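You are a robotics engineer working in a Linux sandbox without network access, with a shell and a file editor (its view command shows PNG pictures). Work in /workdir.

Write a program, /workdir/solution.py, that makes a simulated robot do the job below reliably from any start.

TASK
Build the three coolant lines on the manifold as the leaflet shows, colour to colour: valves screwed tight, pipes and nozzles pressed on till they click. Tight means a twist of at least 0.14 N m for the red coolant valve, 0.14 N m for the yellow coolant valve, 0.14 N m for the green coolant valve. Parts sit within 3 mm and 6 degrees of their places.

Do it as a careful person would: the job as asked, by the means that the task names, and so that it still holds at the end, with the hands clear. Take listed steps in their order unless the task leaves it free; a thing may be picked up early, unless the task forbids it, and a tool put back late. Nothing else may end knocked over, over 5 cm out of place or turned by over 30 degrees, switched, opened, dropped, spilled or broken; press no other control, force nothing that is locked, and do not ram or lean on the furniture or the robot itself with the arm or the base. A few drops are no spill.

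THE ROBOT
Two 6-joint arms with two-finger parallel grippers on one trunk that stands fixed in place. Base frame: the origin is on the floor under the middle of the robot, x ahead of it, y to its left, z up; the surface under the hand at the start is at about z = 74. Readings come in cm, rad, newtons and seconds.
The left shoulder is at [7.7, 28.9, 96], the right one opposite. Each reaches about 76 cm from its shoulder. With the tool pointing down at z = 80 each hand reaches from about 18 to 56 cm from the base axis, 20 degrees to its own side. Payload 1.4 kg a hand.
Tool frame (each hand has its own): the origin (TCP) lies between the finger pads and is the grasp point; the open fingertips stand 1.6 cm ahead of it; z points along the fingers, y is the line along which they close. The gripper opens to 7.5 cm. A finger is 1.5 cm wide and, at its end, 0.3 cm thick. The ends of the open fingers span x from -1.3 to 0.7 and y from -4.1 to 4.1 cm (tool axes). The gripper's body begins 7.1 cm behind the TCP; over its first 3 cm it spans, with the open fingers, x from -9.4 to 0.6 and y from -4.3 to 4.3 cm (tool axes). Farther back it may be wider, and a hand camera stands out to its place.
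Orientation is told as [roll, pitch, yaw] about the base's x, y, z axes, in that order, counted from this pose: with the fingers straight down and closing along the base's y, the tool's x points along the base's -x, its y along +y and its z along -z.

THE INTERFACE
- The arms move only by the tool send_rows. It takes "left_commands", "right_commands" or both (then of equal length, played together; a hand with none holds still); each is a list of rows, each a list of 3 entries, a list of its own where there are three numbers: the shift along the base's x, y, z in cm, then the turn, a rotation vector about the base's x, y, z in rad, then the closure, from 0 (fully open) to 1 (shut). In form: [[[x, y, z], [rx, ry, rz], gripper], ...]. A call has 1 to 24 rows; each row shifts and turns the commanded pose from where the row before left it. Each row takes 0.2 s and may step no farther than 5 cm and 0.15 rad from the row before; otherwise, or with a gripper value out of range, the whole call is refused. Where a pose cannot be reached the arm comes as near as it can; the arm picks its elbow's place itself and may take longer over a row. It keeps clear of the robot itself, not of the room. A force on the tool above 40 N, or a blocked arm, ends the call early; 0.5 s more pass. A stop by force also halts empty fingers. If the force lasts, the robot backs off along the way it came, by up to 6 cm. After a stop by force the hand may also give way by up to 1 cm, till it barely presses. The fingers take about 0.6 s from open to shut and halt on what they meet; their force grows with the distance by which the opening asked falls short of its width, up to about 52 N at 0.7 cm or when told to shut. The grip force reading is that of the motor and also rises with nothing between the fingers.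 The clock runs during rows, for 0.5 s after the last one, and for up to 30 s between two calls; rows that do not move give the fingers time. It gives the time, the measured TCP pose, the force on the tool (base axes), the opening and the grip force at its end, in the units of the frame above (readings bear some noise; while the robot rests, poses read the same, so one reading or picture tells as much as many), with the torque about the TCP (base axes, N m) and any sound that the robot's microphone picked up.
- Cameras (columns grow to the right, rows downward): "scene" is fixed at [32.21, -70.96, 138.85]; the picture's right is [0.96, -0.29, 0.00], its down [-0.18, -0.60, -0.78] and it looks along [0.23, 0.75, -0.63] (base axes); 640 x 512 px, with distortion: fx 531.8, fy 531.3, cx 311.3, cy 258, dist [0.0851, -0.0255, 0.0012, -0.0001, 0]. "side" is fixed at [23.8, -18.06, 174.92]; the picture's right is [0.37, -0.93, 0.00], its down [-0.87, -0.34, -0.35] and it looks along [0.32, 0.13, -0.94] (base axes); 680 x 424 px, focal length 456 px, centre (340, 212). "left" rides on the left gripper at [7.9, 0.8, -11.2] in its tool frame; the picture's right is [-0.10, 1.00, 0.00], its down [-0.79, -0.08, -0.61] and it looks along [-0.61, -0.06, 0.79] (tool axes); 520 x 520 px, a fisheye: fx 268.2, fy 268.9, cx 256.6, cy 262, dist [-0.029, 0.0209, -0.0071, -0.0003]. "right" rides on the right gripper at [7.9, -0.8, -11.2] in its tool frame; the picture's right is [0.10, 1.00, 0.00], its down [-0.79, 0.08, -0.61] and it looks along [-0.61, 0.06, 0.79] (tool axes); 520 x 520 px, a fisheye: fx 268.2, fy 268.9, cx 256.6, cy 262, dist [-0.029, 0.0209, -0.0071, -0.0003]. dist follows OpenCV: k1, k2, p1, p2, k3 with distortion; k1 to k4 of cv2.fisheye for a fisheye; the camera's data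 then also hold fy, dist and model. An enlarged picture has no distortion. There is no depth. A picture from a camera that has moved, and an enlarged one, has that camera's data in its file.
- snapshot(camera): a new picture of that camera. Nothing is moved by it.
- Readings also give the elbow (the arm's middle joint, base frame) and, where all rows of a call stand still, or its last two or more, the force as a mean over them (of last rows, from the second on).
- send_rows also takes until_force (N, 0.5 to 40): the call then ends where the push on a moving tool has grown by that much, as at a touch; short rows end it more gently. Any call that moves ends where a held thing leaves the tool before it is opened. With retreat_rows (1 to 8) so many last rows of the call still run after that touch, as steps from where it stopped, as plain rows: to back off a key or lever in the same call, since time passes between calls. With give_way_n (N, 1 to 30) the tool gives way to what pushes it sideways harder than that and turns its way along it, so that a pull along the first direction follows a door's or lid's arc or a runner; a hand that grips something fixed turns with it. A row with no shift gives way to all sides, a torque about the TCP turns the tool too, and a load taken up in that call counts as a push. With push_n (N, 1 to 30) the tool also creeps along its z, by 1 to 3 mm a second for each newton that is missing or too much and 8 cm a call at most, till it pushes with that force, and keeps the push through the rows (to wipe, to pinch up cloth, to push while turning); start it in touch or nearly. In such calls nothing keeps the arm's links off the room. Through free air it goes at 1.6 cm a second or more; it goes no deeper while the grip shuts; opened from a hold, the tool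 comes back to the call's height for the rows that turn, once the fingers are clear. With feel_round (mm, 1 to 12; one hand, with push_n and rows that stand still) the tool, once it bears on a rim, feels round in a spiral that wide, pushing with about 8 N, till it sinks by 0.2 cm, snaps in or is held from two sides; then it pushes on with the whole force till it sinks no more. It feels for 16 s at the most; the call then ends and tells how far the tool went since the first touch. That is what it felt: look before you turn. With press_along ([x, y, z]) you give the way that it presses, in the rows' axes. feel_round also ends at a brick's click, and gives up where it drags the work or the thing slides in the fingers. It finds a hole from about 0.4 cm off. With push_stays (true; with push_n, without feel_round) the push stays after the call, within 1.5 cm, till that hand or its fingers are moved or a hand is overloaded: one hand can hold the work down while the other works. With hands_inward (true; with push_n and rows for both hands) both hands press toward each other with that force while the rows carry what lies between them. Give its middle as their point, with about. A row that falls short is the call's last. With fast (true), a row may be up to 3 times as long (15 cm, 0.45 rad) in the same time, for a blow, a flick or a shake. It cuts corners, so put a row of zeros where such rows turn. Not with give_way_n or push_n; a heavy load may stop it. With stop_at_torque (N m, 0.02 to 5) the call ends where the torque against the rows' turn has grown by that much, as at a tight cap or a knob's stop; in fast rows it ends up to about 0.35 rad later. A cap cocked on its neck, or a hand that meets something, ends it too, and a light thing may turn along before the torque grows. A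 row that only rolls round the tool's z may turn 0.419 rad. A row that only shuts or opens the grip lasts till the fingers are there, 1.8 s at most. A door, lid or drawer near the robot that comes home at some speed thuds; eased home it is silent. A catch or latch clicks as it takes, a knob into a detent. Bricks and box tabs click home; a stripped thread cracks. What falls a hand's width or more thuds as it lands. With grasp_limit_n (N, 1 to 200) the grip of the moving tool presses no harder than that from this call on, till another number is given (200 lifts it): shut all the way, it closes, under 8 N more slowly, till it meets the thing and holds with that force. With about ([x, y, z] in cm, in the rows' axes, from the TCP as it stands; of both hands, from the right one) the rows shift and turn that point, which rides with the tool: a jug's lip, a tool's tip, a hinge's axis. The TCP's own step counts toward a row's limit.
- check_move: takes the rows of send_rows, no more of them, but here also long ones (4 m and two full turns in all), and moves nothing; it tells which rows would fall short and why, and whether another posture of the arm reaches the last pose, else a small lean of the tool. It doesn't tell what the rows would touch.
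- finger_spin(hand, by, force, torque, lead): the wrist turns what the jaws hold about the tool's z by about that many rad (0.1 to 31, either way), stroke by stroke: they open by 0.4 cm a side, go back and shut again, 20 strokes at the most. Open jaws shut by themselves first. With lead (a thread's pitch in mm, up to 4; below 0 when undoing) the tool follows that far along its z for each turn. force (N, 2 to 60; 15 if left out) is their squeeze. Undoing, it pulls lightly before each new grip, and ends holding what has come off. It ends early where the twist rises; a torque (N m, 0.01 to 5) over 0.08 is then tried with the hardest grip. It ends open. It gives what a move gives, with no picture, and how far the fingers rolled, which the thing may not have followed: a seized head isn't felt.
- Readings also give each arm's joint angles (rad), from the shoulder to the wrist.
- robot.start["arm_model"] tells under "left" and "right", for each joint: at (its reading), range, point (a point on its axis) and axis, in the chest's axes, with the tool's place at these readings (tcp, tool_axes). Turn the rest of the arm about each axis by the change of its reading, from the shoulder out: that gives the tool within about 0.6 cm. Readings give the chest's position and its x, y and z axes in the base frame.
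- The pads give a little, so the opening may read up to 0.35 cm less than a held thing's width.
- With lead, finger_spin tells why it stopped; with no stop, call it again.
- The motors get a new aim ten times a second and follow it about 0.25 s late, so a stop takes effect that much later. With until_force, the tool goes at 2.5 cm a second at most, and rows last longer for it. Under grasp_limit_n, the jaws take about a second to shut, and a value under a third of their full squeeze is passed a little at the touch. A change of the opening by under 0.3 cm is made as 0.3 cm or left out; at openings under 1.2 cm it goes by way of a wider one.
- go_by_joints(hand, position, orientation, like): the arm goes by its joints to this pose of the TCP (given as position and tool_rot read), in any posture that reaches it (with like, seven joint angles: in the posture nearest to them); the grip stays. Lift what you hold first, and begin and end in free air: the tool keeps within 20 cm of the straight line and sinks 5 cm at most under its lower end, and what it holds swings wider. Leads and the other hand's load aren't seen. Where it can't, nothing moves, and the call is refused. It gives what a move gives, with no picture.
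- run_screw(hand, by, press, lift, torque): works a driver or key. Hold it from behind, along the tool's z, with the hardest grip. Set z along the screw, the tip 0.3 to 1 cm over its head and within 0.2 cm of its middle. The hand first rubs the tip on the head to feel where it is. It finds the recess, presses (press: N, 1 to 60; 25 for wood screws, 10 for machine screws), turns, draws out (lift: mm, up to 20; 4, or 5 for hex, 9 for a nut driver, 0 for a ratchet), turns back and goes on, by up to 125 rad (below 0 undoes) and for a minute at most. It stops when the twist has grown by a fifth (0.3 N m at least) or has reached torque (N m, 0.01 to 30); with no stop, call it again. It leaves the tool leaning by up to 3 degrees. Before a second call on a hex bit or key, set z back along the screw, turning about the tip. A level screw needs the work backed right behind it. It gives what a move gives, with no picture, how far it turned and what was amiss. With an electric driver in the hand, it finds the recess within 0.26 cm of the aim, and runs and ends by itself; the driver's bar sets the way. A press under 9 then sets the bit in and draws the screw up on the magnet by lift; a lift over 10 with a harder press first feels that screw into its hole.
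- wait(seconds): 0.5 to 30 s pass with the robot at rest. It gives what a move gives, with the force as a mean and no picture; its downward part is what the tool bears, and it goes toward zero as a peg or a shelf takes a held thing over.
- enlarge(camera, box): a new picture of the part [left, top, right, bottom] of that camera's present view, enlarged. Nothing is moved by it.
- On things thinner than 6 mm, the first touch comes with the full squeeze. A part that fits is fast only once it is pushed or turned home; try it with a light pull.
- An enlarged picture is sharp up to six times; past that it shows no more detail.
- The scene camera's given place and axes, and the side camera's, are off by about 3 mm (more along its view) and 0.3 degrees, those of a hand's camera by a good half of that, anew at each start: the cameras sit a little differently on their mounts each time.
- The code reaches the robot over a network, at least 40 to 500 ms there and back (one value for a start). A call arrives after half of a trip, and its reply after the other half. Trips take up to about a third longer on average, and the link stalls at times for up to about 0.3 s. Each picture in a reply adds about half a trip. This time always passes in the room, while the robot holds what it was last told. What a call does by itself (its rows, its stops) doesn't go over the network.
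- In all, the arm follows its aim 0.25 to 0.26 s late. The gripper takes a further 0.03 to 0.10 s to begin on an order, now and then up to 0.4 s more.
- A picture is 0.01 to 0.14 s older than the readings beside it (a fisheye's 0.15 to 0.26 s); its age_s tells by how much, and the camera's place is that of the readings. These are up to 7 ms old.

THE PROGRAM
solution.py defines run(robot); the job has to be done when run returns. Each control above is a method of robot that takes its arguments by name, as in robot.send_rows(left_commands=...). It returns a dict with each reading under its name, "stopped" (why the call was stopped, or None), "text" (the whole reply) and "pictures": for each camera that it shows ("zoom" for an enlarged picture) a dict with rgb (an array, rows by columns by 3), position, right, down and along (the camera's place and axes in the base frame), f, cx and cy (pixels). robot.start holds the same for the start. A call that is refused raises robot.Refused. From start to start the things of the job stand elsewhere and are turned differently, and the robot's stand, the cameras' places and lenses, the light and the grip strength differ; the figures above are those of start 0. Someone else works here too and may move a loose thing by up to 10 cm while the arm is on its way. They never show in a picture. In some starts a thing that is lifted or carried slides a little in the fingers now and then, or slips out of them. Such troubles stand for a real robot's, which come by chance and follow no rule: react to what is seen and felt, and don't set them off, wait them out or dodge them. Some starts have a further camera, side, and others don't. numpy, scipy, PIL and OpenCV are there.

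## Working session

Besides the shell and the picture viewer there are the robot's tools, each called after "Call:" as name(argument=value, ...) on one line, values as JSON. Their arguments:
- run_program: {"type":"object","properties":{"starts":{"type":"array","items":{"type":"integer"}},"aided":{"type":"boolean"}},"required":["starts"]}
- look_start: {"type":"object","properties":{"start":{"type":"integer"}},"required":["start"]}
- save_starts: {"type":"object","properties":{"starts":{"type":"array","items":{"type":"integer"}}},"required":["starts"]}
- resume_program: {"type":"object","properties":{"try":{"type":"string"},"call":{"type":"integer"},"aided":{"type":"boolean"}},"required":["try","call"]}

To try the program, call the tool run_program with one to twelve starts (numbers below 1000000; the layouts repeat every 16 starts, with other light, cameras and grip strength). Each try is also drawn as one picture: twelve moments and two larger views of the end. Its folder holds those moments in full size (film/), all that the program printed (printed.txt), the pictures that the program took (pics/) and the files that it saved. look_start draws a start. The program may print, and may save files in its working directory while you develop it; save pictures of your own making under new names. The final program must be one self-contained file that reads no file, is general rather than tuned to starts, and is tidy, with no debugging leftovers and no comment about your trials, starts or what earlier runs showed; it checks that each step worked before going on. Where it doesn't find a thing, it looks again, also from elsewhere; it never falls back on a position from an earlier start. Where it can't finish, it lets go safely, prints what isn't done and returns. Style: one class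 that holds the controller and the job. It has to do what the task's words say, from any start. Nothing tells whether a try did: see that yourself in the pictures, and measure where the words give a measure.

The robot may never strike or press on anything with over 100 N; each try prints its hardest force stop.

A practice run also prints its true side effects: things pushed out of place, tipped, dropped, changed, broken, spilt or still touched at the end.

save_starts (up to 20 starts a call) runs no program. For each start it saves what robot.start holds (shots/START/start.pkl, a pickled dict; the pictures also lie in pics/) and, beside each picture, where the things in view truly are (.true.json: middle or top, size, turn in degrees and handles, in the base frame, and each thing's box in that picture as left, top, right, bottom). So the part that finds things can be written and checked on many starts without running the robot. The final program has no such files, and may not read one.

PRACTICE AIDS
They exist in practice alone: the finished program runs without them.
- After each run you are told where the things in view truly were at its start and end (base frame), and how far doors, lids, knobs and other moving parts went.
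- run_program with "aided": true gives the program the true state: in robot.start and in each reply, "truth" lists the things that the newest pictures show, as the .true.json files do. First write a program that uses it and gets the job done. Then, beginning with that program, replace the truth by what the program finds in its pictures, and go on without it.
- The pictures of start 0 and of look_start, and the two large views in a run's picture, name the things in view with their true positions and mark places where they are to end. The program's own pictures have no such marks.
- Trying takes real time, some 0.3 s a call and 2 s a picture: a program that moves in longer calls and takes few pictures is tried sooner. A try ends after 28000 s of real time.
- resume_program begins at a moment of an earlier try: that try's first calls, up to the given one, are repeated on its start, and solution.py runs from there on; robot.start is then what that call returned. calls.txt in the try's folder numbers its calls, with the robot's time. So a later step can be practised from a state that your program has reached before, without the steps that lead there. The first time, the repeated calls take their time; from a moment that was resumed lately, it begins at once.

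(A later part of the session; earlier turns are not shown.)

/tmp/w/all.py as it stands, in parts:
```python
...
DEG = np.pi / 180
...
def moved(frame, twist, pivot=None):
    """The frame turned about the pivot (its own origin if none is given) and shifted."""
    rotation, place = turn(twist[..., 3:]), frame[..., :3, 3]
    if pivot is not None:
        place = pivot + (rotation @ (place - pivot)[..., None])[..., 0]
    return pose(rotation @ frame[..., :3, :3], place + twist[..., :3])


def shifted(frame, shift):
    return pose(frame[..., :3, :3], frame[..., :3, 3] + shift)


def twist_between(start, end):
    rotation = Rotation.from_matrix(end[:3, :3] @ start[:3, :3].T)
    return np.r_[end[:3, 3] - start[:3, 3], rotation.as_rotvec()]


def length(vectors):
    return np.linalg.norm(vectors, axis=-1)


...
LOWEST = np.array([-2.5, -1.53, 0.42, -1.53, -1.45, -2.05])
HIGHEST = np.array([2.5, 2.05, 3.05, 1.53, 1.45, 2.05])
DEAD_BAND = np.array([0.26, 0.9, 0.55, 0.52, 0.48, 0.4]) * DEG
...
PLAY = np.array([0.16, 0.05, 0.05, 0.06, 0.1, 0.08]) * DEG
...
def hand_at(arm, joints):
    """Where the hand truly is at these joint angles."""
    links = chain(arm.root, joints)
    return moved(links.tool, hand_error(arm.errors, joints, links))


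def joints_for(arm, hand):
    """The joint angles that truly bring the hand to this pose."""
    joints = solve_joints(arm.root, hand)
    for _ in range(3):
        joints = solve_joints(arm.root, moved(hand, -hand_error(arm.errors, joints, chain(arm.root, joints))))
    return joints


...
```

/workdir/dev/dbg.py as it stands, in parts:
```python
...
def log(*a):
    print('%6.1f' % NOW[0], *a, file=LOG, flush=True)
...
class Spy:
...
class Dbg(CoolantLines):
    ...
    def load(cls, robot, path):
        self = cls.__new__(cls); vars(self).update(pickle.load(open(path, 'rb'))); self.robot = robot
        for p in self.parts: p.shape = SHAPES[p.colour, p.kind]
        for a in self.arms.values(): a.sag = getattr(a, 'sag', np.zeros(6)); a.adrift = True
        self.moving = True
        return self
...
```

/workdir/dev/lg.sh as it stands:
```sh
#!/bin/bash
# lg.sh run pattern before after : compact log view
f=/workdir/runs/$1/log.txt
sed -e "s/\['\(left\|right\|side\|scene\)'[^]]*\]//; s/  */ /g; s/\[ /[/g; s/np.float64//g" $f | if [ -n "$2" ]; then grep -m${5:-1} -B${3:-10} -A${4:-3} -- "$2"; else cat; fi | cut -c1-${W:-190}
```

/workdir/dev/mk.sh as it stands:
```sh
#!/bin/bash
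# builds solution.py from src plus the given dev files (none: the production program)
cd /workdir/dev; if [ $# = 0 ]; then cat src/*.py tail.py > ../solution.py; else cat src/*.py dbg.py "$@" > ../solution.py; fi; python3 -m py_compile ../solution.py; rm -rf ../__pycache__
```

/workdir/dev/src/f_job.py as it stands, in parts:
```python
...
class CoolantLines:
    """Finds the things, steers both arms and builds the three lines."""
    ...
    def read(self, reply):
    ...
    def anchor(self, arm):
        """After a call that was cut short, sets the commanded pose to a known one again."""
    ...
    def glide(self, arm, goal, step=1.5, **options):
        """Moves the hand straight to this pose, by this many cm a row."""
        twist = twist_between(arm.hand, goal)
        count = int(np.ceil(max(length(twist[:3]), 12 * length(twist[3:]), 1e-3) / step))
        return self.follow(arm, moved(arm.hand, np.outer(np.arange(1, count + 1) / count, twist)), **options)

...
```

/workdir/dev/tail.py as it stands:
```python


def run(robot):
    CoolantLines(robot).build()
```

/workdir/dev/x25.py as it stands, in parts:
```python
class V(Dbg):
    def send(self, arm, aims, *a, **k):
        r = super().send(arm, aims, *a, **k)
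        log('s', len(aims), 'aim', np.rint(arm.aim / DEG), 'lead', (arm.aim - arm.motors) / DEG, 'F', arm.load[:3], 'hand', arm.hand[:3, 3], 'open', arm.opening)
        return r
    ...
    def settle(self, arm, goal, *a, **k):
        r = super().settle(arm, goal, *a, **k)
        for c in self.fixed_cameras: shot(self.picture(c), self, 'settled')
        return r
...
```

```bash
cd /workdir/dev; W=200 ./lg.sh 031_start13 | grep -v -E "measure|recognise" | head -32; echo; W=200 ./lg.sh 032_start7 | grep -v -E "measure|recognise" | head -26
```

```text
 0.0 SAVED 02 at call 0
 0.0 STEP 2 relocate green valve [-2.6 30.46 1.21] head -108 slope -4 sc 0.86 cpu 1
 0.0 PICK green valve [-2.6 30.46 1.21] head -108 slope -4 sc 0.86 right cost 5.9 open 3.2 w 2.3 foot [-3.79 -0. 4.23] slant -50 lean 44 q [48. 73. 49. 15. -19. -16.]
 101.2 s 1 aim [-110. 3. 100. 72. 0. -0.] lead [0.31 -0.41 -0.1 0.65 0.64 0.06] F [-0.16 -0.83 -0.14] hand [-52.7 -46.58 24.73] open 3.23
 111.1 s 1 aim [48. 68. 46. 22. -19. -16.] lead [-0.04 -0.62 2.3 -1.52 -0.66 -0.28] F [-2.51 -3.6 -0.1 ] hand [-3.02 27.74 7.81] open 3.23
 111.9 s 1 aim [48. 66. 49. 21. -19. -16.] lead [0.04 -2.47 2.95 -1.86 -0.5 -0.43] F [-0.6 -0.3 -0. ] hand [-3.49 27.67 6.87] open 3.23
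 113.0 check_place [-0.05 -0.1 0.06] green valve [-2.65 30.36 1.27] head -106 slope -3 sc 0.81
 113.0 replan right cost 6.0 open 3.2 w 2.3 foot [-3.79 0. 4.23] slant -50 lean 43 q [48. 73. 46. 18. -20. -17.]
 116.4 s 1 aim [48. 70. 46. 20. -20. -17.] lead [0.11 0.07 1.81 -1.56 -0.57 -0.52] F [-2.1 -2.5 0.2] hand [-3.16 27.85 5.81] open 3.23
 117.5 check_place [-0.06 -0.04 -0.03] green valve [-2.71 30.32 1.24] head -106 slope -3 sc 0.83
 117.5 replan right cost 5.6 open 3.2 w 2.3 foot [-3.79 -0. 4.23] slant -50 lean 43 q [48. 73. 46. 18. -20. -17.]
 120.8 s 1 aim [48. 70. 46. 20. -20. -17.] lead [0.04 0.24 1.53 -1.27 -0.72 -0.58] F [-1.47 -1.36 0.28] hand [-3.15 27.91 5.88] open 3.23
 121.7 s 1 aim [48. 71. 46. 21. -21. -17.] lead [0.04 0.3 1.21 0.01 -0.87 -0.58] F [1.9 1.7 0.5] hand [-3.39 27.62 4.48] open 3.23
 121.7 settle True 1 [-0.11 -0.05 0. -0.22 0.34 0.09] sag [-0.18 -0.66 1.87 -0.61 -0.32 -0.16]
 124.6 s 3 aim [48. 73. 48. 18. -21. -16.] lead [0.04 1. 0.53 -0.5 -0.63 0.25] F [2.3 1.1 -0.1] hand [-3.84 27.33 2.25] open 3.23
 125.5 s 1 aim [48. 74. 46. 18. -20. -16.] lead [0.03 1.53 -0.83 -0.15 0.25 0.09] F [-2.71 -4.09 1.4 ] hand [-3.77 27.36 1.69] open 3.23
 126.3 s 1 aim [48. 75. 45. 18. -19. -17.] lead [0.08 1.08 -0.48 0.05 0.44 -0.71] F [-1.81 -3.6 1.6 ] hand [-3.45 27.62 1.68] open 3.23
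 127.4 s 1 aim [48. 75. 45. 18. -19. -17.] lead [0. 0.87 0. -0.12 0.44 -0.28] F [-1.59 -2.04 0.7 ] hand [-3.45 27.76 1.71] open 2.24
 130.8 s 4 aim [48. 69. 43. 24. -19. -17.] lead [0.08 -1.54 -0.27 -0.07 0.45 -0.23] F [0.6 1.1 -2.2] hand [-3.43 27.57 5.41] open 2.24
 131.9 grip open 2.24 foot [-3.35 0.29 4.86] slant -37.2 skew -5.2 foot at [-2.17 33.23 4.12] tilt [-10.15 -55.56]
 131.9 picked 2.24
 140.5 s 3 aim [-70. 41. 105. 58. -51. -92.] lead [0.25 0.33 0.14 -0.49 0.21 0.35] F [-0.9 2.2 0.4] hand [-24.05 -45.88 6.04] open 2.24
 142.4 s 6 aim [-69. 47. 104. 53. -51. -92.] lead [0.33 0.59 -0.57 -0.47 0.71 0.46] F [-0.1 1. 1.8] hand [-23.71 -46.05 2.57] open 2.24
 143.4 s 2 aim [-70. 48. 103. 52. -50. -92.] lead [-0.19 1.51 -0.39 -2.05 1. -0.03] F [0.2 2.3 3.6] hand [-23.7 -46.28 2.57] open 2.24
 144.5 s 1 aim [-70. 48. 103. 52. -50. -92.] lead [-0.2 1.56 -0.36 -3.64 1.17 -0.72] F [-1.36 0.76 6.02] hand [-23.86 -45.77 2.9 ] open 3.81
 146.1 s 5 aim [-69. 38. 102. 64. -50. -90.] lead [0.12 -0.97 -0.52 0.67 0.87 -0.19] F [-0.2 -0.3 -1. ] hand [-23.82 -45.62 7.9 ] open 3.85
 146.1 PUT green valve [-20.95 -44.86 2.24] head -150 slope -0 sc 0.83

 0.0 STEP 7 relocate red valve [5.06 14.98 1.18] head 164 slope -0 sc 0.81 cpu 1
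 0.0 PICK red valve [5.06 14.98 1.18] head 164 slope -0 sc 0.81 left cost 3.4 open 4.2 w 2.4 foot [-0.52 0.03 1.24] slant -70 lean 20 q [-26. 67. 51. 39. -3. -8.]
 185.0 s 1 aim [-62. 62. 43. 71. -24. -94.] lead [-0.35 -0.51 -0.28 0.56 -0.7 -0.6 ] F [-0.1 0.35 -0.47] hand [-16.77 -5.59 7.83] open 4.15
 189.3 s 3 aim [-26. 63. 44. 48. -3. -8.] lead [-0.08 -0.11 1.15 -1.07 0.52 0.44] F [2.1 -0.5 0.2] hand [7.05 14.72 8.1 ] open 4.15
 190.0 s 1 aim [-26. 63. 45. 47. -3. -7.] lead [-0.2 -1.09 1.07 -1.19 0.76 0.65] F [1.6 -1.1 0. ] hand [6.82 14.66 7.4 ] open 4.15
 191.1 check_place [-0.1 0.09 0.2 ] red valve [4.96 15.07 1.37] head 164 slope -1 sc 0.82
 191.1 replan left cost 3.1 open 4.2 w 2.4 foot [-0.52 0.02 0.89] slant -70 lean 21 q [-25. 67. 50. 39. -3. -8.]
 194.8 s 2 aim [-26. 65. 49. 42. -2. -7.] lead [-0.08 0.77 0.24 -0.26 0.72 0.66] F [2.4 -1.1 -0.7] hand [6.85 14.33 4.85] open 4.15
 195.8 check_place [-0.06 0. -0.03] red valve [4.91 15.07 1.34] head 164 slope -1 sc 0.78
 195.8 replan left cost 3.1 open 4.2 w 2.4 foot [-0.52 0.02 0.89] slant -70 lean 21 q [-25. 66. 51. 38. -3. -7.]
 198.8 s 1 aim [-26. 65. 49. 42. -2. -7.] lead [-0.1 0.88 -0.43 0.01 0.68 0.66] F [0.62 -0.28 0.35] hand [6.7 14.42 4.63] open 4.15
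 199.7 s 1 aim [-25. 65. 49. 42. -2. -7.] lead [0.37 0.76 -0.23 -0.04 0.51 0.32] F [-2.1 0.6 0.6] hand [6.99 14.37 4.63] open 4.15
 200.5 s 1 aim [-25. 64. 50. 43. -3. -8.] lead [0.25 -0.87 0.36 0.34 -0.53 -0.65] F [1.7 -0.8 -1.4] hand [6.55 14.69 4.49] open 4.15
 201.2 s 1 aim [-26. 64. 48. 42. -4. -8.] lead [-0.24 -0.62 0.12 -0.64 -0.11 -0.32] F [-3.6 1.2 0.3] hand [7.21 14.44 5.21] open 4.15
 202.0 s 1 aim [-26. 66. 50. 42. -2. -7.] lead [-0.14 0.75 0.47 -0.27 0.61 0.43] F [1.2 -0.6 0.8] hand [6.62 14.43 4.21] open 4.15
 202.9 s 1 aim [-25. 64. 48. 43. -3. -7.] lead [0.35 -0.64 0.15 -0.25 -0.18 0.3 ] F [3.5 -1.3 -0.6] hand [6.81 14.49 5.07] open 4.15
 202.9 settle False 5 [0.02 -0. -0.45 -0.14 -0.01 0.14] sag [0.09 0.19 0.57 -0.58 0.27 -0.08]
 205.8 s 4 aim [-25. 67. 52. 38. -3. -8.] lead [0.09 1.42 -0.15 -0.25 -0.41 -0.48] F [0.5 1. 0.7] hand [6.83 14.85 2.37] open 4.15
 206.5 s 1 aim [-26. 68. 51. 38. -4. -8.] lead [-0.33 1.1 -0.06 -0.9 -0.51 -0.33] F [-2.5 1.1 -0.2] hand [6.55 14.78 1.73] open 4.15
 207.3 s 1 aim [-26. 66. 52. 37. -4. -7.] lead [-0.45 -0.83 1.23 -0.95 -0.4 0.48] F [3.6 -1.1 -0.5] hand [6.87 14.6 1.87] open 4.15
 208.3 s 1 aim [-26. 66. 52. 37. -4. -7.] lead [-0.29 -0.64 0.78 -0.54 -0.3 0.41] F [1.4 -0.71 1.12] hand [6.83 14.5 1.85] open 2.52
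 211.2 s 4 aim [-26. 63. 48. 44. -4. -7.] lead [-0.21 -1.24 -1.25 1.1 -0.21 0.46] F [1. -0.4 -1.7] hand [6.53 14.58 4.7 ] open 2.52
 212.3 grip open 2.52 foot [-0.58 0.04 0.88] slant -70.0 skew -0.4 foot at [7.37 14.37 4.04] tilt [-55.12 15.65]
 212.3 picked 2.52
 220.3 s 3 aim [10. 16. 129. 33. -20. -94.] lead [0.31 -0.82 0.02 -0.12 -0.46 0.27] F [2.6 0. -0.8] hand [-15.84 43.4 5.28] open 2.52
 221.6 s 4 aim [10. 23. 131. 26. -21. -94.] lead [0.26 0.64 0.09 -0.2 -0.49 0.37] F [0.5 -0.5 -0.4] hand [-15.52 43.9 2.56] open 2.52
```

```bash
cd /workdir/dev; cat > x26.py <<'EOF'
class V(Dbg):
    def show(self, arm, tag): log(tag, 'aim', arm.aim / DEG, 'lead', (arm.aim - arm.motors) / DEG, 'F', arm.load[:3])
@guarded
def run(robot):
    job = V.load(robot, '/workdir/runs/030_start13/state_01.pkl'); arm = job.arms['right']
    job.anchor(arm); job.show(arm, 'anchored')
    def go(q, tag, still=(1, 5)):
        job.send(arm, np.atleast_2d(q) * DEG); job.show(arm, tag)
        job.read(robot.wait(seconds=1.0)); job.show(arm, '  wait')
        for n in still: job.send(arm, [arm.aim] * n); job.show(arm, '  still%d' % n)
    go([[0, 10, 100, 60, 0, 0], [48, 50, 46, 40, -19, -16]], 'in from bent')
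    go([48, 58, 30, 48, -19, -16], 'stretch')
    go([48, 50, 46, 40, -19, -16], 'back')
    go([48, 49, 48, 39, -19, -16], 'step in', ())
    go([48, 48, 50, 38, -19, -16], 'step in', ())
    go([48, 49, 48, 39, -19, -16], 'step out', ())
    go([48, 50, 46, 40, -19, -16], 'step out', ())
    go([48, 52, 46, 38, -19, -16], 'down', ())
    go([48, 50, 46, 40, -19, -16], 'up', ())
    go([-60, 10, 100, 60, 0, 0], 'far', (1,))
    go([48, 50, 46, 40, -19, -16], 'return', (1,))
EOF
./mk.sh x26.py
```

```text
(no output)
```

Call:
resume_program(try="030_start13", call=54)

```text
start 13: the program ran to its end; ended at 152 s after 33 calls; force stops 0; side effects: none; picture: runs/033_start13/film.png
truly, at the start (base frame, cm): red coolant valve middle [54.0, 32.6, 75.2], turned -147.0 degrees; short jointed pipe middle [42.9, -44.1, 75.2], turned -52.0 degrees; red needle nozzle middle [58.1, 3.2, 74.9], turned 61.0 degrees; yellow coolant valve middle [77.4, 21.8, 75.2], turned 176.0 degrees; long jointed pipe middle [52.5, -27.4, 81.1], turned -90.0 degrees; yellow wide nozzle middle [32.9, 7.5, 75.1], turned 2.0 degrees; green coolant valve middle [47.7, 22.8, 75.5], turned 169.0 degrees; medium jointed pipe middle [52.5, -34.0, 80.1], turned -90.0 degrees; green shower nozzle middle [61.7, -15.8, 75.4], turned 98.0 degrees
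truly, at the end (base frame, cm): red coolant valve middle [54.0, 32.6, 75.2], turned -147.0 degrees; short jointed pipe middle [42.9, -44.1, 75.2], turned -52.0 degrees; red needle nozzle middle [58.1, 3.2, 74.9], turned 61.0 degrees; yellow coolant valve middle [77.4, 21.8, 75.2], turned 176.0 degrees; long jointed pipe middle [52.5, -27.4, 81.1], turned -90.0 degrees; yellow wide nozzle middle [32.9, 7.5, 75.1], turned 2.0 degrees; green coolant valve middle [47.7, 22.8, 75.5], turned 169.0 degrees; medium jointed pipe middle [52.5, -34.0, 80.1], turned -90.0 degrees; green shower nozzle middle [61.7, -15.8, 75.4], turned 98.0 degrees; leaflet middle [77.9, -7.3, 87.3], turned -87.0 degrees
```

```bash
cd /workdir/dev; W=170 ./lg.sh 033_start13
```

```text
 101.0 anchored aim [-110.31 3. 99.98 71.12 -0.56 0.1 ] lead [-0.02 -0.06 0.04 0.02 0.11 -0.02] F [1.1 -1.1 -0.3]
 107.7 in from bent aim [48. 50.02 45.97 40.01 -19. -16. ] lead [-0.13 0.66 0.05 -0.7 -0.94 -0.51] F [-0.8 -2. -0.9]
 109.3 wait aim [48. 50.02 45.97 40.01 -19. -16. ] lead [-0.11 0.45 0.37 -0.62 -0.73 -0.47] F [-1.8 -1.84 -0.68]
 110.2 still1 aim [48. 50.02 45.97 40.01 -19. -16. ] lead [-0.15 0.43 0.42 -0.67 -0.88 -0.49] F [-1.89 -1.73 -0.65]
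 111.8 still5 aim [48. 50.02 45.97 40.01 -19. -16. ] lead [-0.14 0.34 0.6 -0.78 -0.83 -0.44] F [-1.6 -1.58 -0.55]
 112.7 stretch aim [48. 57.96 30.09 47.95 -19. -16. ] lead [-0.03 0.91 0.14 0.73 -0.66 -0.39] F [-2.51 -2.8 -1.2 ]
 114.3 wait aim [48. 57.96 30.09 47.95 -19. -16. ] lead [-0.13 0.35 0.9 -0.12 -0.79 -0.43] F [-1.8 -1.77 -0.64]
 115.2 still1 aim [48. 57.96 30.09 47.95 -19. -16. ] lead [-0.13 0.35 0.9 -0.12 -0.79 -0.43] F [-1.39 -1.21 -0.59]
 116.8 still5 aim [48. 57.96 30.09 47.95 -19. -16. ] lead [-0.13 0.35 0.9 -0.12 -0.79 -0.43] F [-1.2 -1.36 -0.41]
 117.9 back aim [48. 50.02 45.97 40.01 -19. -16. ] lead [-0.12 -1.58 1.54 -0.86 -0.79 -0.45] F [2.91 2.89 0.6 ]
 119.5 wait aim [48. 50.02 45.97 40.01 -19. -16. ] lead [-0.18 -1.61 1.62 -0.89 -0.84 -0.46] F [2.17 2.29 0.75]
 120.3 still1 aim [48. 50.02 45.97 40.01 -19. -16. ] lead [-0.19 -1.58 1.56 -0.86 -0.85 -0.47] F [2.08 2.37 0.86]
 122.0 still5 aim [48. 50.02 45.97 40.01 -19. -16. ] lead [-0.19 -1.58 1.53 -0.83 -0.85 -0.47] F [1.96 2.13 1.05]
 122.8 step in aim [48. 49. 47.98 39.01 -19. -15.99] lead [-0.21 -1.74 1.01 -0.88 -0.86 -0.49] F [1.41 3.2 -0.5 ]
 124.5 wait aim [48. 49. 47.98 39.01 -19. -15.99] lead [-0.22 -1.71 0.9 -0.8 -0.86 -0.5 ] F [1.98 1.81 0.43]
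 125.3 step in aim [48. 48.01 49.99 38. -19. -15.99] lead [-0.12 -1.47 0.93 -0.93 -0.73 -0.38] F [2.3 1.8 1.2]
 127.0 wait aim [48. 48.01 49.99 38. -19. -15.99] lead [-0.11 -1.43 0.82 -0.86 -0.72 -0.38] F [1.5 2.06 0.49]
 127.8 step out aim [48. 49. 47.98 39.01 -19. -15.99] lead [-0.1 -0.34 -0.77 0.19 -0.75 -0.36] F [-0.4 -0.7 -0. ]
 129.4 wait aim [48. 49. 47.98 39.01 -19. -15.99] lead [-0.1 -0.4 -0.58 0.07 -0.75 -0.36] F [-0.54 -0.63 -0.65]
 130.3 step out aim [48. 50.02 45.97 40.01 -19. -16. ] lead [-0.1 0.69 -0.39 0.4 -0.78 -0.4 ] F [-1.1 -1.5 -0.7]
 131.9 wait aim [48. 50.02 45.97 40.01 -19. -16. ] lead [-0.11 0.66 -0.3 0.35 -0.78 -0.41] F [-1.19 -1.4 -0.49]
 132.8 down aim [48. 52. 46. 38. -19. -15.99] lead [-0.03 1. -0.37 -0.79 -0.78 -0.39] F [-2.21 -2.9 -0. ]
 134.4 wait aim [48. 52. 46. 38. -19. -15.99] lead [-0.06 1.1 -0.55 -0.62 -0.69 -0.36] F [-1.6 -1.66 -0.42]
 135.2 up aim [48. 50.02 45.97 40.01 -19. -16. ] lead [-0.04 -1.01 0.16 -0.08 -0.71 -0.31] F [0.4 -0.4 -1. ]
 136.9 wait aim [48. 50.02 45.97 40.01 -19. -16. ] lead [-0.06 -1.05 0.25 -0.13 -0.72 -0.33] F [0.34 0.28 -0.4 ]
 141.9 far aim [-60. 10. 100. 60. 0. 0.] lead [-0.22 -1.3 0.74 0.65 0.43 0.19] F [1.1 -2.6 0.8]
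 143.6 wait aim [-60. 10. 100. 60. 0. 0.] lead [-0.16 -1.23 0.74 0.57 0.42 0.13] F [0.62 -0.78 0.32]
 144.4 still1 aim [-60. 10. 100. 60. 0. 0.] lead [-0.16 -1.2 0.7 0.58 0.43 0.14] F [0.49 -0.88 0.01]
 149.5 return aim [48. 50.01 45.99 40. -19. -16. ] lead [-0.01 1.91 -1.77 -0.08 -0.89 -0.72] F [-1.11 -3.7 -0.8 ]
 151.1 wait aim [48. 50.01 45.99 40. -19. -16. ] lead [-0.18 2. -1.92 0.09 -0.82 -0.7 ] F [-1.27 -1.37 -0.53]
 152.0 still1 aim [48. 50.01 45.99 40. -19. -16. ] lead [-0.17 1.98 -1.87 0.06 -0.82 -0.7 ] F [-1.46 -1.33 -0.41]
```

```bash
cd /workdir/dev; cat > x26.py <<'EOF'
class V(Dbg):
    def show(self, arm, tag): log(tag, 'lead', (arm.aim - arm.motors) / DEG, 'F', arm.load[:3])
@guarded
def run(robot):
    job = V.load(robot, '/workdir/runs/030_start13/state_01.pkl'); arm = job.arms['right']
    job.anchor(arm); job.show(arm, 'anchored')
    def tiny(size, n=4):
        job.read(robot.send_rows(right_commands=[[[0, 0, size * (-1) ** k], [0, 0, 0], arm.closure] for k in range(n)])); job.show(arm, '  tiny %s' % size)
    def go(q, tag):
        job.send(arm, np.atleast_2d(q) * DEG); job.show(arm, tag)
    for size in (0.01, 0.05, 0.2):
        go([-60, 10, 100, 60, 0, 0], 'far')
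        go([48, 45, 46, 45, -19, -16], 'return'); tiny(size); tiny(size)
        go([48, 53, 30, 53, -19, -16], 'stretch'); tiny(size)
        go([48, 45, 46, 45, -19, -16], 'back'); tiny(size)
    go([-60, 10, 100, 60, 0, 0], 'far')
    q = np.array([48, 45, 46, 45, -19, -16.]); u = q - [-60, 10, 100, 60, 0, 0]
    go([q - 0.04 * u, q - 0.015 * u, q - 0.004 * u, q], 'eased return')
    p = np.array([48, 53, 30, 53, -19, -16.]); u = p - q
    go([p - 0.2 * u, p - 0.05 * u, p], 'eased stretch')
    go([q + 0.2 * u, q + 0.05 * u, q], 'eased back')
EOF
./mk.sh x26.py
```

```text
(no output)
```

Call:
resume_program(try="030_start13", call=54)

```text
start 13: the program ran to its end; ended at 164 s after 30 calls; force stops 0; side effects: none; picture: runs/034_start13/film.png
truly, at the start (base frame, cm): red coolant valve middle [54.0, 32.6, 75.2], turned -147.0 degrees; short jointed pipe middle [42.9, -44.1, 75.2], turned -52.0 degrees; red needle nozzle middle [58.1, 3.2, 74.9], turned 61.0 degrees; yellow coolant valve middle [77.4, 21.8, 75.2], turned 176.0 degrees; long jointed pipe middle [52.5, -27.4, 81.1], turned -90.0 degrees; yellow wide nozzle middle [32.9, 7.5, 75.1], turned 2.0 degrees; green coolant valve middle [47.7, 22.8, 75.5], turned 169.0 degrees; medium jointed pipe middle [52.5, -34.0, 80.1], turned -90.0 degrees; green shower nozzle middle [61.7, -15.8, 75.4], turned 98.0 degrees
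truly, at the end (base frame, cm): red coolant valve middle [54.0, 32.6, 75.2], turned -147.0 degrees; short jointed pipe middle [42.9, -44.1, 75.2], turned -52.0 degrees; red needle nozzle middle [58.1, 3.2, 74.9], turned 61.0 degrees; yellow coolant valve middle [77.4, 21.8, 75.2], turned 176.0 degrees; long jointed pipe middle [52.5, -27.4, 81.1], turned -90.0 degrees; yellow wide nozzle middle [32.9, 7.5, 75.1], turned 2.0 degrees; green coolant valve middle [47.7, 22.8, 75.5], turned 169.0 degrees; medium jointed pipe middle [52.5, -34.0, 80.1], turned -90.0 degrees; green shower nozzle middle [61.7, -15.8, 75.4], turned 98.0 degrees; leaflet middle [77.9, -7.3, 87.3], turned -87.0 degrees
```

```bash
cd /workdir/dev; W=170 ./lg.sh 034_start13
```

```text
 101.0 anchored lead [-0.02 -0.06 0.04 0.02 0.11 -0.02] F [1.1 -1.1 -0.3]
 103.2 far lead [0.17 0.54 -1.14 0.11 0.44 0.24] F [0.4 0.2 0.6]
 108.2 return lead [-0.47 1.93 -2.63 1.12 -1.23 -0.93] F [0.9 -0.3 -0.1]
 109.7 tiny 0.01 lead [-0.25 1.02 -1.04 0.76 -0.47 -0.52] F [-1.5 -2.2 -0.8]
 111.1 tiny 0.01 lead [-0.23 1.01 -0.94 0.72 -0.44 -0.51] F [-1.6 -1.5 -1.4]
 111.9 stretch lead [-0.23 1.61 -2.19 1.52 -0.51 -0.55] F [-2.41 -3.3 -1.9 ]
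 113.4 tiny 0.01 lead [-0.24 1.08 -0.8 0.9 -0.49 -0.56] F [-0.5 -0.2 0.5]
 114.2 back lead [-0.22 -1.44 0.91 -0.6 -0.41 -0.54] F [2.3 2.6 1.1]
 115.7 tiny 0.01 lead [-0.2 -1.27 0.51 -0.67 -0.44 -0.53] F [1.2 2.1 0.6]
 120.7 far lead [0.07 -1.37 0.68 1. 0.42 0.76] F [0.7 -1.7 -0.6]
 125.8 return lead [0.41 1.55 -1.86 0.19 -0.51 -0.38] F [-1.9 -2.3 0.2]
 127.2 tiny 0.05 lead [0.21 0.91 -0.69 0.19 -0.42 -0.31] F [-1.8 -1.9 -1.2]
 128.7 tiny 0.05 lead [0.2 0.75 -0.12 -0.01 -0.49 -0.38] F [-0.9 -0.5 -0.1]
 129.6 stretch lead [0.18 1.6 -2.4 1.54 -0.5 -0.35] F [-3.21 -3.29 -1. ]
 131.0 tiny 0.05 lead [0.21 0.56 0.2 0.05 -0.51 -0.39] F [-1.9 -2.5 -0.5]
 131.8 back lead [0.19 -1.67 1.81 -1.66 -0.54 -0.36] F [4.01 3.09 1.9 ]
 133.3 tiny 0.05 lead [0.12 -1.27 0.78 -0.93 -0.48 -0.35] F [2. 1.4 1.3]
 138.3 far lead [-0.24 -1.39 0.82 0.37 0.21 0.23] F [0.6 -0.4 0.8]
 143.4 return lead [-0.35 1.1 -0.99 -0.13 -0.82 -0.78] F [-0.3 0.3 0.2]
 144.8 tiny 0.2 lead [-0.21 0.73 -0.25 -0.13 -0.62 -0.51] F [-0.4 0. 0.3]
 146.3 tiny 0.2 lead [-0.21 0.67 -0.13 -0.01 -0.61 -0.43] F [1.4 0.9 1.2]
 147.1 stretch lead [-0.18 1.59 -2.22 1.45 -0.55 -0.42] F [-3.11 -3.29 -2. ]
 148.6 tiny 0.2 lead [-0.19 0.85 0.04 0.05 -0.56 -0.39] F [-2. -1.6 -0.8]
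 149.6 back lead [-0.27 -1.41 1.19 -0.85 -0.62 -0.44] F [3.61 3.59 1.1 ]
 151.1 tiny 0.2 lead [-0.18 -1.21 0.26 -0.32 -0.58 -0.4 ] F [1.9 2.3 0.7]
 156.1 far lead [-0.19 -0.7 0.35 0.43 0.35 0.39] F [0.5 -1.8 0.6]
 161.6 eased return lead [0.3 1. -0.24 -0.4 -0.66 -0.39] F [-0.4 -1.3 0.1]
 162.8 eased stretch lead [0.25 1.13 -1.1 0.71 -0.51 -0.19] F [-1.9 -1.8 -0.9]
 164.1 eased back lead [0.24 -1.37 1.62 -1.24 -0.51 -0.15] F [1.8 1.5 0.9]
```

```bash
cd /workdir/dev; cat > x27.py <<'EOF'
class V(CoolantLines):
    mode = 'old'
    def follow(self, arm, hands, force=np.zeros(3), **options):
        if self.mode == 'old': return super().follow(arm, hands, force, **options)
        options.pop('free', None)
        start = arm.joints
        path = np.vstack([arm.joints, joints_for(arm, np.array(hands))])
        lead, aims = arm.aim - arm.joints, []
        for k in range(1, len(path)):
            way = path[min(k + 2, len(path) - 1)] - path[k - 1]
            needed = np.where(way > 0, arm.leads[1], arm.leads[0])
            turning = (np.abs(way) > 0.05 * DEG) & (way * (lead - needed) < (0 if self.mode != 'fixed' else -0.35 * DEAD_BAND * np.abs(way)))
            lead = np.where(turning, needed, lead)
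            aims.append(path[k] + lead)
        r = self.send(arm, np.clip(aims + [aims[-1]] * self.still, LOWEST - [0, 0, 0.1, 0, 0, 0], HIGHEST), **options)
        if self.mode == 'learn':
            for side, s in enumerate((-1, 1)):
                went = s * (arm.joints - start) > 0.12 * DEG
                arm.leads[side] = np.where(went, arm.aim - arm.joints - 0.1 * s * DEAD_BAND, arm.leads[side])
        return r
def run(robot):
    spy = Spy(robot); job = V(spy); arm = job.arms['left']; rng = np.random.default_rng(3)
    Q = np.array([[15, 55, 50, 45, 5, -10], [20, 30, 95, 35, -15, 60], [12, 62, 36, 35, 15, 40], [25, 15, 120, 25, 20, -80], [15, 42, 70, 40, -30, 90], [18, 35, 85, 50, 30, -40]]) * DEG
    job.send(arm, [arm.aim + [50 * DEG, 0, 0, 0, 0, 0]])
    res = {}
    for mode, k, still in (('old', 0, 0), ('fixed', 0.85, 0), ('fixed', 0.65, 0), ('learn', 0.75, 0), ('learn', 0.75, 2), ('fixed', 0.8, 2)):
        job.mode, job.still, arm.sag = mode, still, np.zeros(6); rng = np.random.default_rng(3); out = []
        for q in Q:
            job.send(arm, [q + arm.sag] + [q] * (0 if mode == 'old' else 3), free=mode == 'old')
            arm.leads = np.outer([-1, 1], k * DEAD_BAND + PLAY)
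            goal = shifted(moved(hand_at(arm, q), rng.normal(0, 1, 6) * [0.2, 0.2, 0.1, 0.01, 0.01, 0.01]), -2.5 * Z)
            job.glide(arm, goal, free=True); goal = moved(goal, rng.normal(0, 1, 6) * [0.12, 0.12, 0.1, 0.005, 0.005, 0.005])
            n = spy.n; job.settle(arm, goal, 0.1); n = spy.n - n; e = [length(twist_between(arm.hand, goal)[:3])]
            for h in (2.1, 2.6, 2.6):
                job.glide(arm, shifted(goal, -h * Z), 0.7); e.append(length(twist_between(arm.hand, shifted(goal, -h * Z))[:3]))
            job.read(spy.wait(seconds=1)); e.append(length(twist_between(arm.hand, shifted(goal, -h * Z))[:3]))
            out.append([n] + e)
        out = np.array(out); log(mode, k, still, 'mean', out.mean(0), 'max', out.max(0))
EOF
./mk.sh x27.py
```

```text
(no output)
```

Call:
run_program(starts=[7,13,2])

```text
start 7: the program ran to its end; ended at 505 s after 377 calls; force stops 0; side effects: none; picture: runs/035_start7/film.png
truly, at the start (base frame, cm): red coolant valve middle [55.0, 7.3, 75.5], turned 74.0 degrees; short jointed pipe middle [47.2, -31.1, 75.6], turned 106.0 degrees; red needle nozzle middle [34.9, 18.5, 74.9], turned -122.0 degrees; yellow coolant valve middle [79.3, 23.5, 75.2], turned -13.0 degrees; long jointed pipe middle [52.5, -27.4, 81.1], turned -90.0 degrees; yellow wide nozzle middle [68.0, 26.2, 75.1], turned -76.0 degrees; green coolant valve middle [68.6, 17.7, 75.2], turned -120.0 degrees; medium jointed pipe middle [52.5, -34.0, 80.1], turned -90.0 degrees; green shower nozzle middle [58.5, 24.9, 75.4], turned -128.0 degrees
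truly, at the end (base frame, cm): red coolant valve middle [55.0, 7.3, 75.5], turned 74.0 degrees; short jointed pipe middle [47.2, -31.1, 75.6], turned 106.0 degrees; red needle nozzle middle [34.9, 18.5, 74.9], turned -122.0 degrees; yellow coolant valve middle [79.3, 23.5, 75.2], turned -13.0 degrees; long jointed pipe middle [52.5, -27.4, 81.1], turned -90.0 degrees; yellow wide nozzle middle [68.0, 26.2, 75.1], turned -76.0 degrees; green coolant valve middle [68.6, 17.7, 75.2], turned -120.0 degrees; medium jointed pipe middle [52.5, -34.0, 80.1], turned -90.0 degrees; green shower nozzle middle [58.5, 24.9, 75.4], turned -128.0 degrees

start 13: the program ran to its end; ended at 531 s after 371 calls; force stops 0; side effects: none; picture: runs/035_start13/film.png
truly, at the start (base frame, cm): red coolant valve middle [54.0, 32.6, 75.2], turned -147.0 degrees; short jointed pipe middle [42.9, -44.1, 75.2], turned -52.0 degrees; red needle nozzle middle [58.1, 3.2, 74.9], turned 61.0 degrees; yellow coolant valve middle [77.4, 21.8, 75.2], turned 176.0 degrees; long jointed pipe middle [52.5, -27.4, 81.1], turned -90.0 degrees; yellow wide nozzle middle [32.9, 7.5, 75.1], turned 2.0 degrees; green coolant valve middle [47.7, 22.8, 75.5], turned 169.0 degrees; medium jointed pipe middle [52.5, -34.0, 80.1], turned -90.0 degrees; green shower nozzle middle [61.7, -15.8, 75.4], turned 98.0 degrees
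truly, at the end (base frame, cm): red coolant valve middle [54.0, 32.6, 75.2], turned -147.0 degrees; short jointed pipe middle [42.9, -44.1, 75.2], turned -52.0 degrees; red needle nozzle middle [58.1, 3.2, 74.9], turned 61.0 degrees; yellow coolant valve middle [77.4, 21.8, 75.2], turned 176.0 degrees; long jointed pipe middle [52.5, -27.4, 81.1], turned -90.0 degrees; yellow wide nozzle middle [32.9, 7.5, 75.1], turned 2.0 degrees; green coolant valve middle [47.7, 22.8, 75.5], turned 169.0 degrees; medium jointed pipe middle [52.5, -34.0, 80.1], turned -90.0 degrees; green shower nozzle middle [61.7, -15.8, 75.4], turned 98.0 degrees

start 2: the program ran to its end; ended at 606 s after 379 calls; force stops 0; side effects: none; picture: runs/035_start2/film.png
truly, at the start (base frame, cm): red coolant valve middle [46.0, 13.0, 75.2], turned 141.0 degrees; short jointed pipe middle [58.6, -22.0, 75.2], turned -162.0 degrees; red needle nozzle middle [57.5, -15.4, 74.9], turned -58.0 degrees; yellow coolant valve middle [52.7, 6.3, 75.6], turned 133.0 degrees; long jointed pipe middle [52.5, -27.4, 81.1], turned -90.0 degrees; yellow wide nozzle middle [39.7, 20.0, 75.1], turned -32.0 degrees; green coolant valve middle [40.3, -2.2, 75.2], turned 10.0 degrees; medium jointed pipe middle [52.5, -34.0, 80.1], turned -90.0 degrees; green shower nozzle middle [61.2, 22.4, 75.4], turned 179.0 degrees
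truly, at the end (base frame, cm): red coolant valve middle [46.0, 13.0, 75.2], turned 141.0 degrees; short jointed pipe middle [58.6, -22.0, 75.2], turned -162.0 degrees; red needle nozzle middle [57.5, -15.4, 74.9], turned -58.0 degrees; yellow coolant valve middle [52.7, 6.3, 75.6], turned 133.0 degrees; long jointed pipe middle [52.5, -27.4, 81.1], turned -90.0 degrees; yellow wide nozzle middle [39.7, 20.0, 75.1], turned -32.0 degrees; green coolant valve middle [40.3, -2.2, 75.2], turned 10.0 degrees; medium jointed pipe middle [52.5, -34.0, 80.1], turned -90.0 degrees; green shower nozzle middle [61.2, 22.4, 75.4], turned 179.0 degrees; leaflet middle [76.6, 0.9, 87.3], turned -87.0 degrees
```

```bash
cd /workdir/runs; cat 035*/log.txt | cut -c1-140
```

```text
  79.0 old 0 0 mean [3.83 0.24 0.38 0.19 0.24 0.2 ] max [5.   0.68 0.52 0.42 0.42 0.31]
 160.9 fixed 0.85 0 mean [4.17 0.26 0.25 0.2  0.28 0.27] max [5.   0.57 0.41 0.38 0.43 0.44]
 244.4 fixed 0.65 0 mean [4.33 0.13 0.24 0.31 0.38 0.37] max [5.   0.2  0.37 0.75 0.83 0.78]
 327.2 learn 0.75 0 mean [4.17 0.12 0.3  0.21 0.27 0.29] max [5.   0.24 0.51 0.62 0.47 0.5 ]
 431.1 learn 0.75 2 mean [4.33 0.19 0.47 0.33 0.31 0.31] max [5.   0.37 0.88 1.1  0.44 0.44]
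 530.9 fixed 0.8 2 mean [4.   0.1  0.21 0.22 0.27 0.27] max [5.   0.19 0.26 0.78 0.59 0.58]
  90.0 old 0 0 mean [4.   0.18 0.24 0.25 0.21 0.21] max [5.   0.48 0.37 0.44 0.52 0.5 ]
 182.2 fixed 0.85 0 mean [4.   0.15 0.21 0.2  0.18 0.17] max [5.   0.29 0.37 0.29 0.31 0.29]
 275.4 fixed 0.65 0 mean [4.17 0.18 0.17 0.18 0.19 0.19] max [5.   0.4  0.25 0.36 0.26 0.25]
 374.9 learn 0.75 0 mean [5.   0.19 0.44 0.29 0.23 0.22] max [5.   0.27 0.97 0.82 0.45 0.46]
 495.1 learn 0.75 2 mean [5.   0.17 0.45 0.08 0.17 0.18] max [5.   0.33 1.13 0.14 0.26 0.25]
 605.8 fixed 0.8 2 mean [4.   0.12 0.17 0.2  0.33 0.33] max [5.   0.19 0.21 0.4  0.68 0.67]
  78.3 old 0 0 mean [4.33 0.31 0.27 0.28 0.31 0.35] max [5.   0.92 0.57 0.53 0.59 0.65]
 154.9 fixed 0.85 0 mean [4.   0.23 0.48 0.34 0.27 0.27] max [5.   0.75 1.66 0.51 0.38 0.4 ]
 234.3 fixed 0.65 0 mean [4.5  0.47 0.28 0.11 0.3  0.28] max [5.   1.51 0.73 0.23 0.43 0.42]
 314.2 learn 0.75 0 mean [4.83 0.21 0.31 0.18 0.24 0.25] max [5.   0.55 0.76 0.53 0.42 0.43]
 409.5 learn 0.75 2 mean [4.   0.11 0.35 0.28 0.25 0.25] max [5.   0.27 0.61 0.57 0.49 0.49]
 505.3 fixed 0.8 2 mean [4.17 0.37 0.2  0.31 0.34 0.34] max [5.   1.23 0.26 0.87 0.66 0.67]
```

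```bash
cd /workdir/dev; cat > x28.py <<'EOF'
def run(robot):
    spy = Spy(robot); job = CoolantLines(spy); arm = job.arms['left']
    job.send(arm, [arm.aim + [50 * DEG, 0, 0, 0, 0, 0]])
    for q in np.array([[20, 30, 95, 35, -15, 60], [15, 55, 50, 45, 5, -10]]) * DEG:
        job.send(arm, [q] * 4)
        for j, step, n in ((0, 0.1, 9), (1, 0.25, 12), (2, 0.2, 10), (3, 0.2, 9), (4, 0.2, 9)):
            rec = []
            for d in [1] * n + [-1] * n:
                job.send(arm, [arm.aim + d * step * DEG * np.eye(6)[j]]); rec.append((arm.motors - q) / DEG)
            rec = np.array(rec); log('joint', j, 'step', step, '\n', rec[:, j], '\n others range', np.ptp(rec, axis=0))
EOF
./mk.sh x28.py
```

```text
(no output)
```

Call:
run_program(starts=[7])

```text
start 7: the program ran to its end; ended at 160 s after 199 calls; force stops 0; side effects: none; picture: runs/036_start7/film.png
truly, at the start (base frame, cm): red coolant valve middle [55.0, 7.3, 75.5], turned 74.0 degrees; short jointed pipe middle [47.2, -31.1, 75.6], turned 106.0 degrees; red needle nozzle middle [34.9, 18.5, 74.9], turned -122.0 degrees; yellow coolant valve middle [79.3, 23.5, 75.2], turned -13.0 degrees; long jointed pipe middle [52.5, -27.4, 81.1], turned -90.0 degrees; yellow wide nozzle middle [68.0, 26.2, 75.1], turned -76.0 degrees; green coolant valve middle [68.6, 17.7, 75.2], turned -120.0 degrees; medium jointed pipe middle [52.5, -34.0, 80.1], turned -90.0 degrees; green shower nozzle middle [58.5, 24.9, 75.4], turned -128.0 degrees
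truly, at the end (base frame, cm): red coolant valve middle [55.0, 7.3, 75.5], turned 74.0 degrees; short jointed pipe middle [47.2, -31.1, 75.6], turned 106.0 degrees; red needle nozzle middle [34.9, 18.5, 74.9], turned -122.0 degrees; yellow coolant valve middle [79.3, 23.5, 75.2], turned -13.0 degrees; long jointed pipe middle [52.5, -27.4, 81.1], turned -90.0 degrees; yellow wide nozzle middle [68.0, 26.2, 75.1], turned -76.0 degrees; green coolant valve middle [68.6, 17.7, 75.2], turned -120.0 degrees; medium jointed pipe middle [52.5, -34.0, 80.1], turned -90.0 degrees; green shower nozzle middle [58.5, 24.9, 75.4], turned -128.0 degrees
```

```bash
cd /workdir/runs; cat 036*/log.txt | cut -c1-170
```

```text
  19.3 joint 0 step 0.1 
 [0.1  0.23 0.28 0.31 0.37 0.45 0.44 0.45 0.59 0.55 0.56 0.48 0.5  0.54 0.42 0.36 0.26 0.24] 
 others range [0.49 0.26 0.22 0.39 0.29 0.33]
  37.8 joint 1 step 0.25 
 [-0.63 -0.16 -0.12  0.04  0.12  0.18  1.03  1.18  1.26  1.36  1.61  1.96  1.98  1.85  1.9   1.88  1.91  1.88  1.84  1.87  1.84  1.64  1.62  1.36] 
 others range [0.18 2.61 0.65 0.48 0.25 0.21]
  53.1 joint 2 step 0.2 
 [-0.22  0.02  0.12  0.4   0.65  0.95  0.94  0.91  1.15  1.4   1.39  1.44  1.48  1.43  1.27  1.18  0.85  0.8   0.54  0.3 ] 
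 others range [0.07 0.64 1.7  0.24 0.14 0.2 ]
  66.9 joint 3 step 0.2 
 [0.33 0.33 0.43 0.52 0.62 0.66 1.25 1.32 1.35 1.37 1.33 1.19 1.16 1.16 0.91 0.91 0.57 0.7 ] 
 others range [0.28 0.15 0.29 1.05 0.13 0.2 ]
  80.7 joint 4 step 0.2 
 [0.08 0.22 0.16 0.73 0.66 0.76 1.21 1.1  1.1  1.2  1.21 1.19 1.05 1.06 1.07 0.72 0.71 0.4 ] 
 others range [0.3  0.13 0.19 0.27 1.12 0.25]
  97.8 joint 0 step 0.1 
 [0.25 0.34 0.3  0.4  0.45 0.55 0.58 0.58 0.66 0.64 0.65 0.53 0.48 0.36 0.35 0.31 0.31 0.26] 
 others range [0.4  0.41 0.89 0.91 0.15 0.49]
 116.8 joint 1 step 0.25 
 [-0.6  -0.51 -0.45  0.39  0.47  0.6   0.7   0.72  1.24  1.38  1.44  1.66  1.99  2.06  1.95  2.04  1.97  1.99  1.9   1.88  1.66  1.67  1.68  1.57] 
 others range [0.2  2.66 2.03 1.13 0.24 0.18]
 132.2 joint 2 step 0.2 
 [-0.48  0.09  0.88  1.09  1.08  1.44  1.52  1.73  2.56  2.43  2.64  2.7   1.46  1.36  1.2   1.44  1.05  0.42  0.8   0.13] 
 others range [0.11 1.18 3.18 0.89 0.28 0.12]
 145.9 joint 3 step 0.2 
 [0.11 0.18 0.04 0.52 0.7  0.8  0.95 0.98 1.1  1.09 1.01 0.9  0.71 0.8  0.68 0.66 0.44 0.36] 
 others range [0.29 0.46 1.34 1.06 0.14 0.12]
 159.8 joint 4 step 0.2 
 [-0.03  0.43  0.35  0.35  0.54  0.71  0.68  1.35  1.38  1.38  1.38  1.13  1.1   1.17  0.8   0.91  0.96  0.53] 
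 others range [0.16 0.28 0.87 0.49 1.41 0.16]
```

```bash
cd /workdir/runs; for d in 028_*; do echo -n "$d: "; awk '/INSERT/{if(n!="")printf "%s:%d%s ",n,c/2,ok; n=substr($3,1,1) substr($4,1,1); c=0; ok="?"} / down /{c++} /inserted/{ok=""} END{printf "%s:%d%s\n",n,c/2,ok}' $d/log.txt; done; grep -n "sag" ../dev/src/*.py ../dev/dbg.py | cut -c1-150
```

```text
028_start1: rv:0
028_start13: rv:0 gv:0 yv:0
028_start14: rv:0 gv:0 yv:0 gp:0 rp:0
028_start2: :0
028_start3: yv:0 rv:0?
028_start4: rv:0? gv:0 yv:0 rv:0 rp:0 gp:0 yp:0 rn:0 gn:0?
028_start7: :0
028_start9: rv:0 gv:0 yv:0 rp:0 gp:0 yp:0 rn:0? gn:0? yn:0? rn:0 gn:0? yn:0?
../dev/src/d_arm.py:68:    their sag under the hand's weight, and misplaced mounts at the base and at the tool."""
../dev/src/d_arm.py:76:    sag = (joints * load)[..., 1:5] * np.array([0.7, 0.7, 2.5, 2.5]) * DEG
../dev/src/d_arm.py:77:    return np.concatenate([joints * np.array([0.7, 1, 1, 2, 2, 2]) * DEG, sag, base, tool], -1)
../dev/src/f_job.py:28:        return Record(name=name, base=base, root=base, command=tool, adrift=False, sag=np.zeros(6), closure=0.0, held=None,
../dev/src/f_job.py:41:            arm.joints = arm.motors - PLAY * np.clip((arm.aim - arm.sag - arm.motors) / DEAD_BAND, -1, 1)
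../dev/src/f_job.py:61:                expected = np.clip(expected, aim - arm.sag - DEAD_BAND, aim - arm.sag + DEAD_BAND)
../dev/src/f_job.py:68:                arm.sag = arm.sag + 0.8 * (expected - solve_joints(arm.base, reading))
../dev/src/f_job.py:85:                arm.adrift, arm.sag = False, np.zeros(6)
../dev/src/f_job.py:109:            if self.send(arm, route + arm.sag, free=True):
../dev/src/f_job.py:118:        lead, aims = arm.aim - arm.sag - arm.joints, []
../dev/src/f_job.py:123:            aims.append(path[k] + lead + arm.sag)
../dev/src/g_job.py:407:        self.send(arm, [arm.motors + arm.sag])
../dev/dbg.py:91:        n = self.robot.n; r = super().settle(arm, goal, *a, **k); log('settle', r, self.robot.n - n, tw(twist_between(arm.hand, goal)
../dev/dbg.py:110:        for a in self.arms.values(): a.sag = getattr(a, 'sag', np.zeros(6)); a.adrift = True
```

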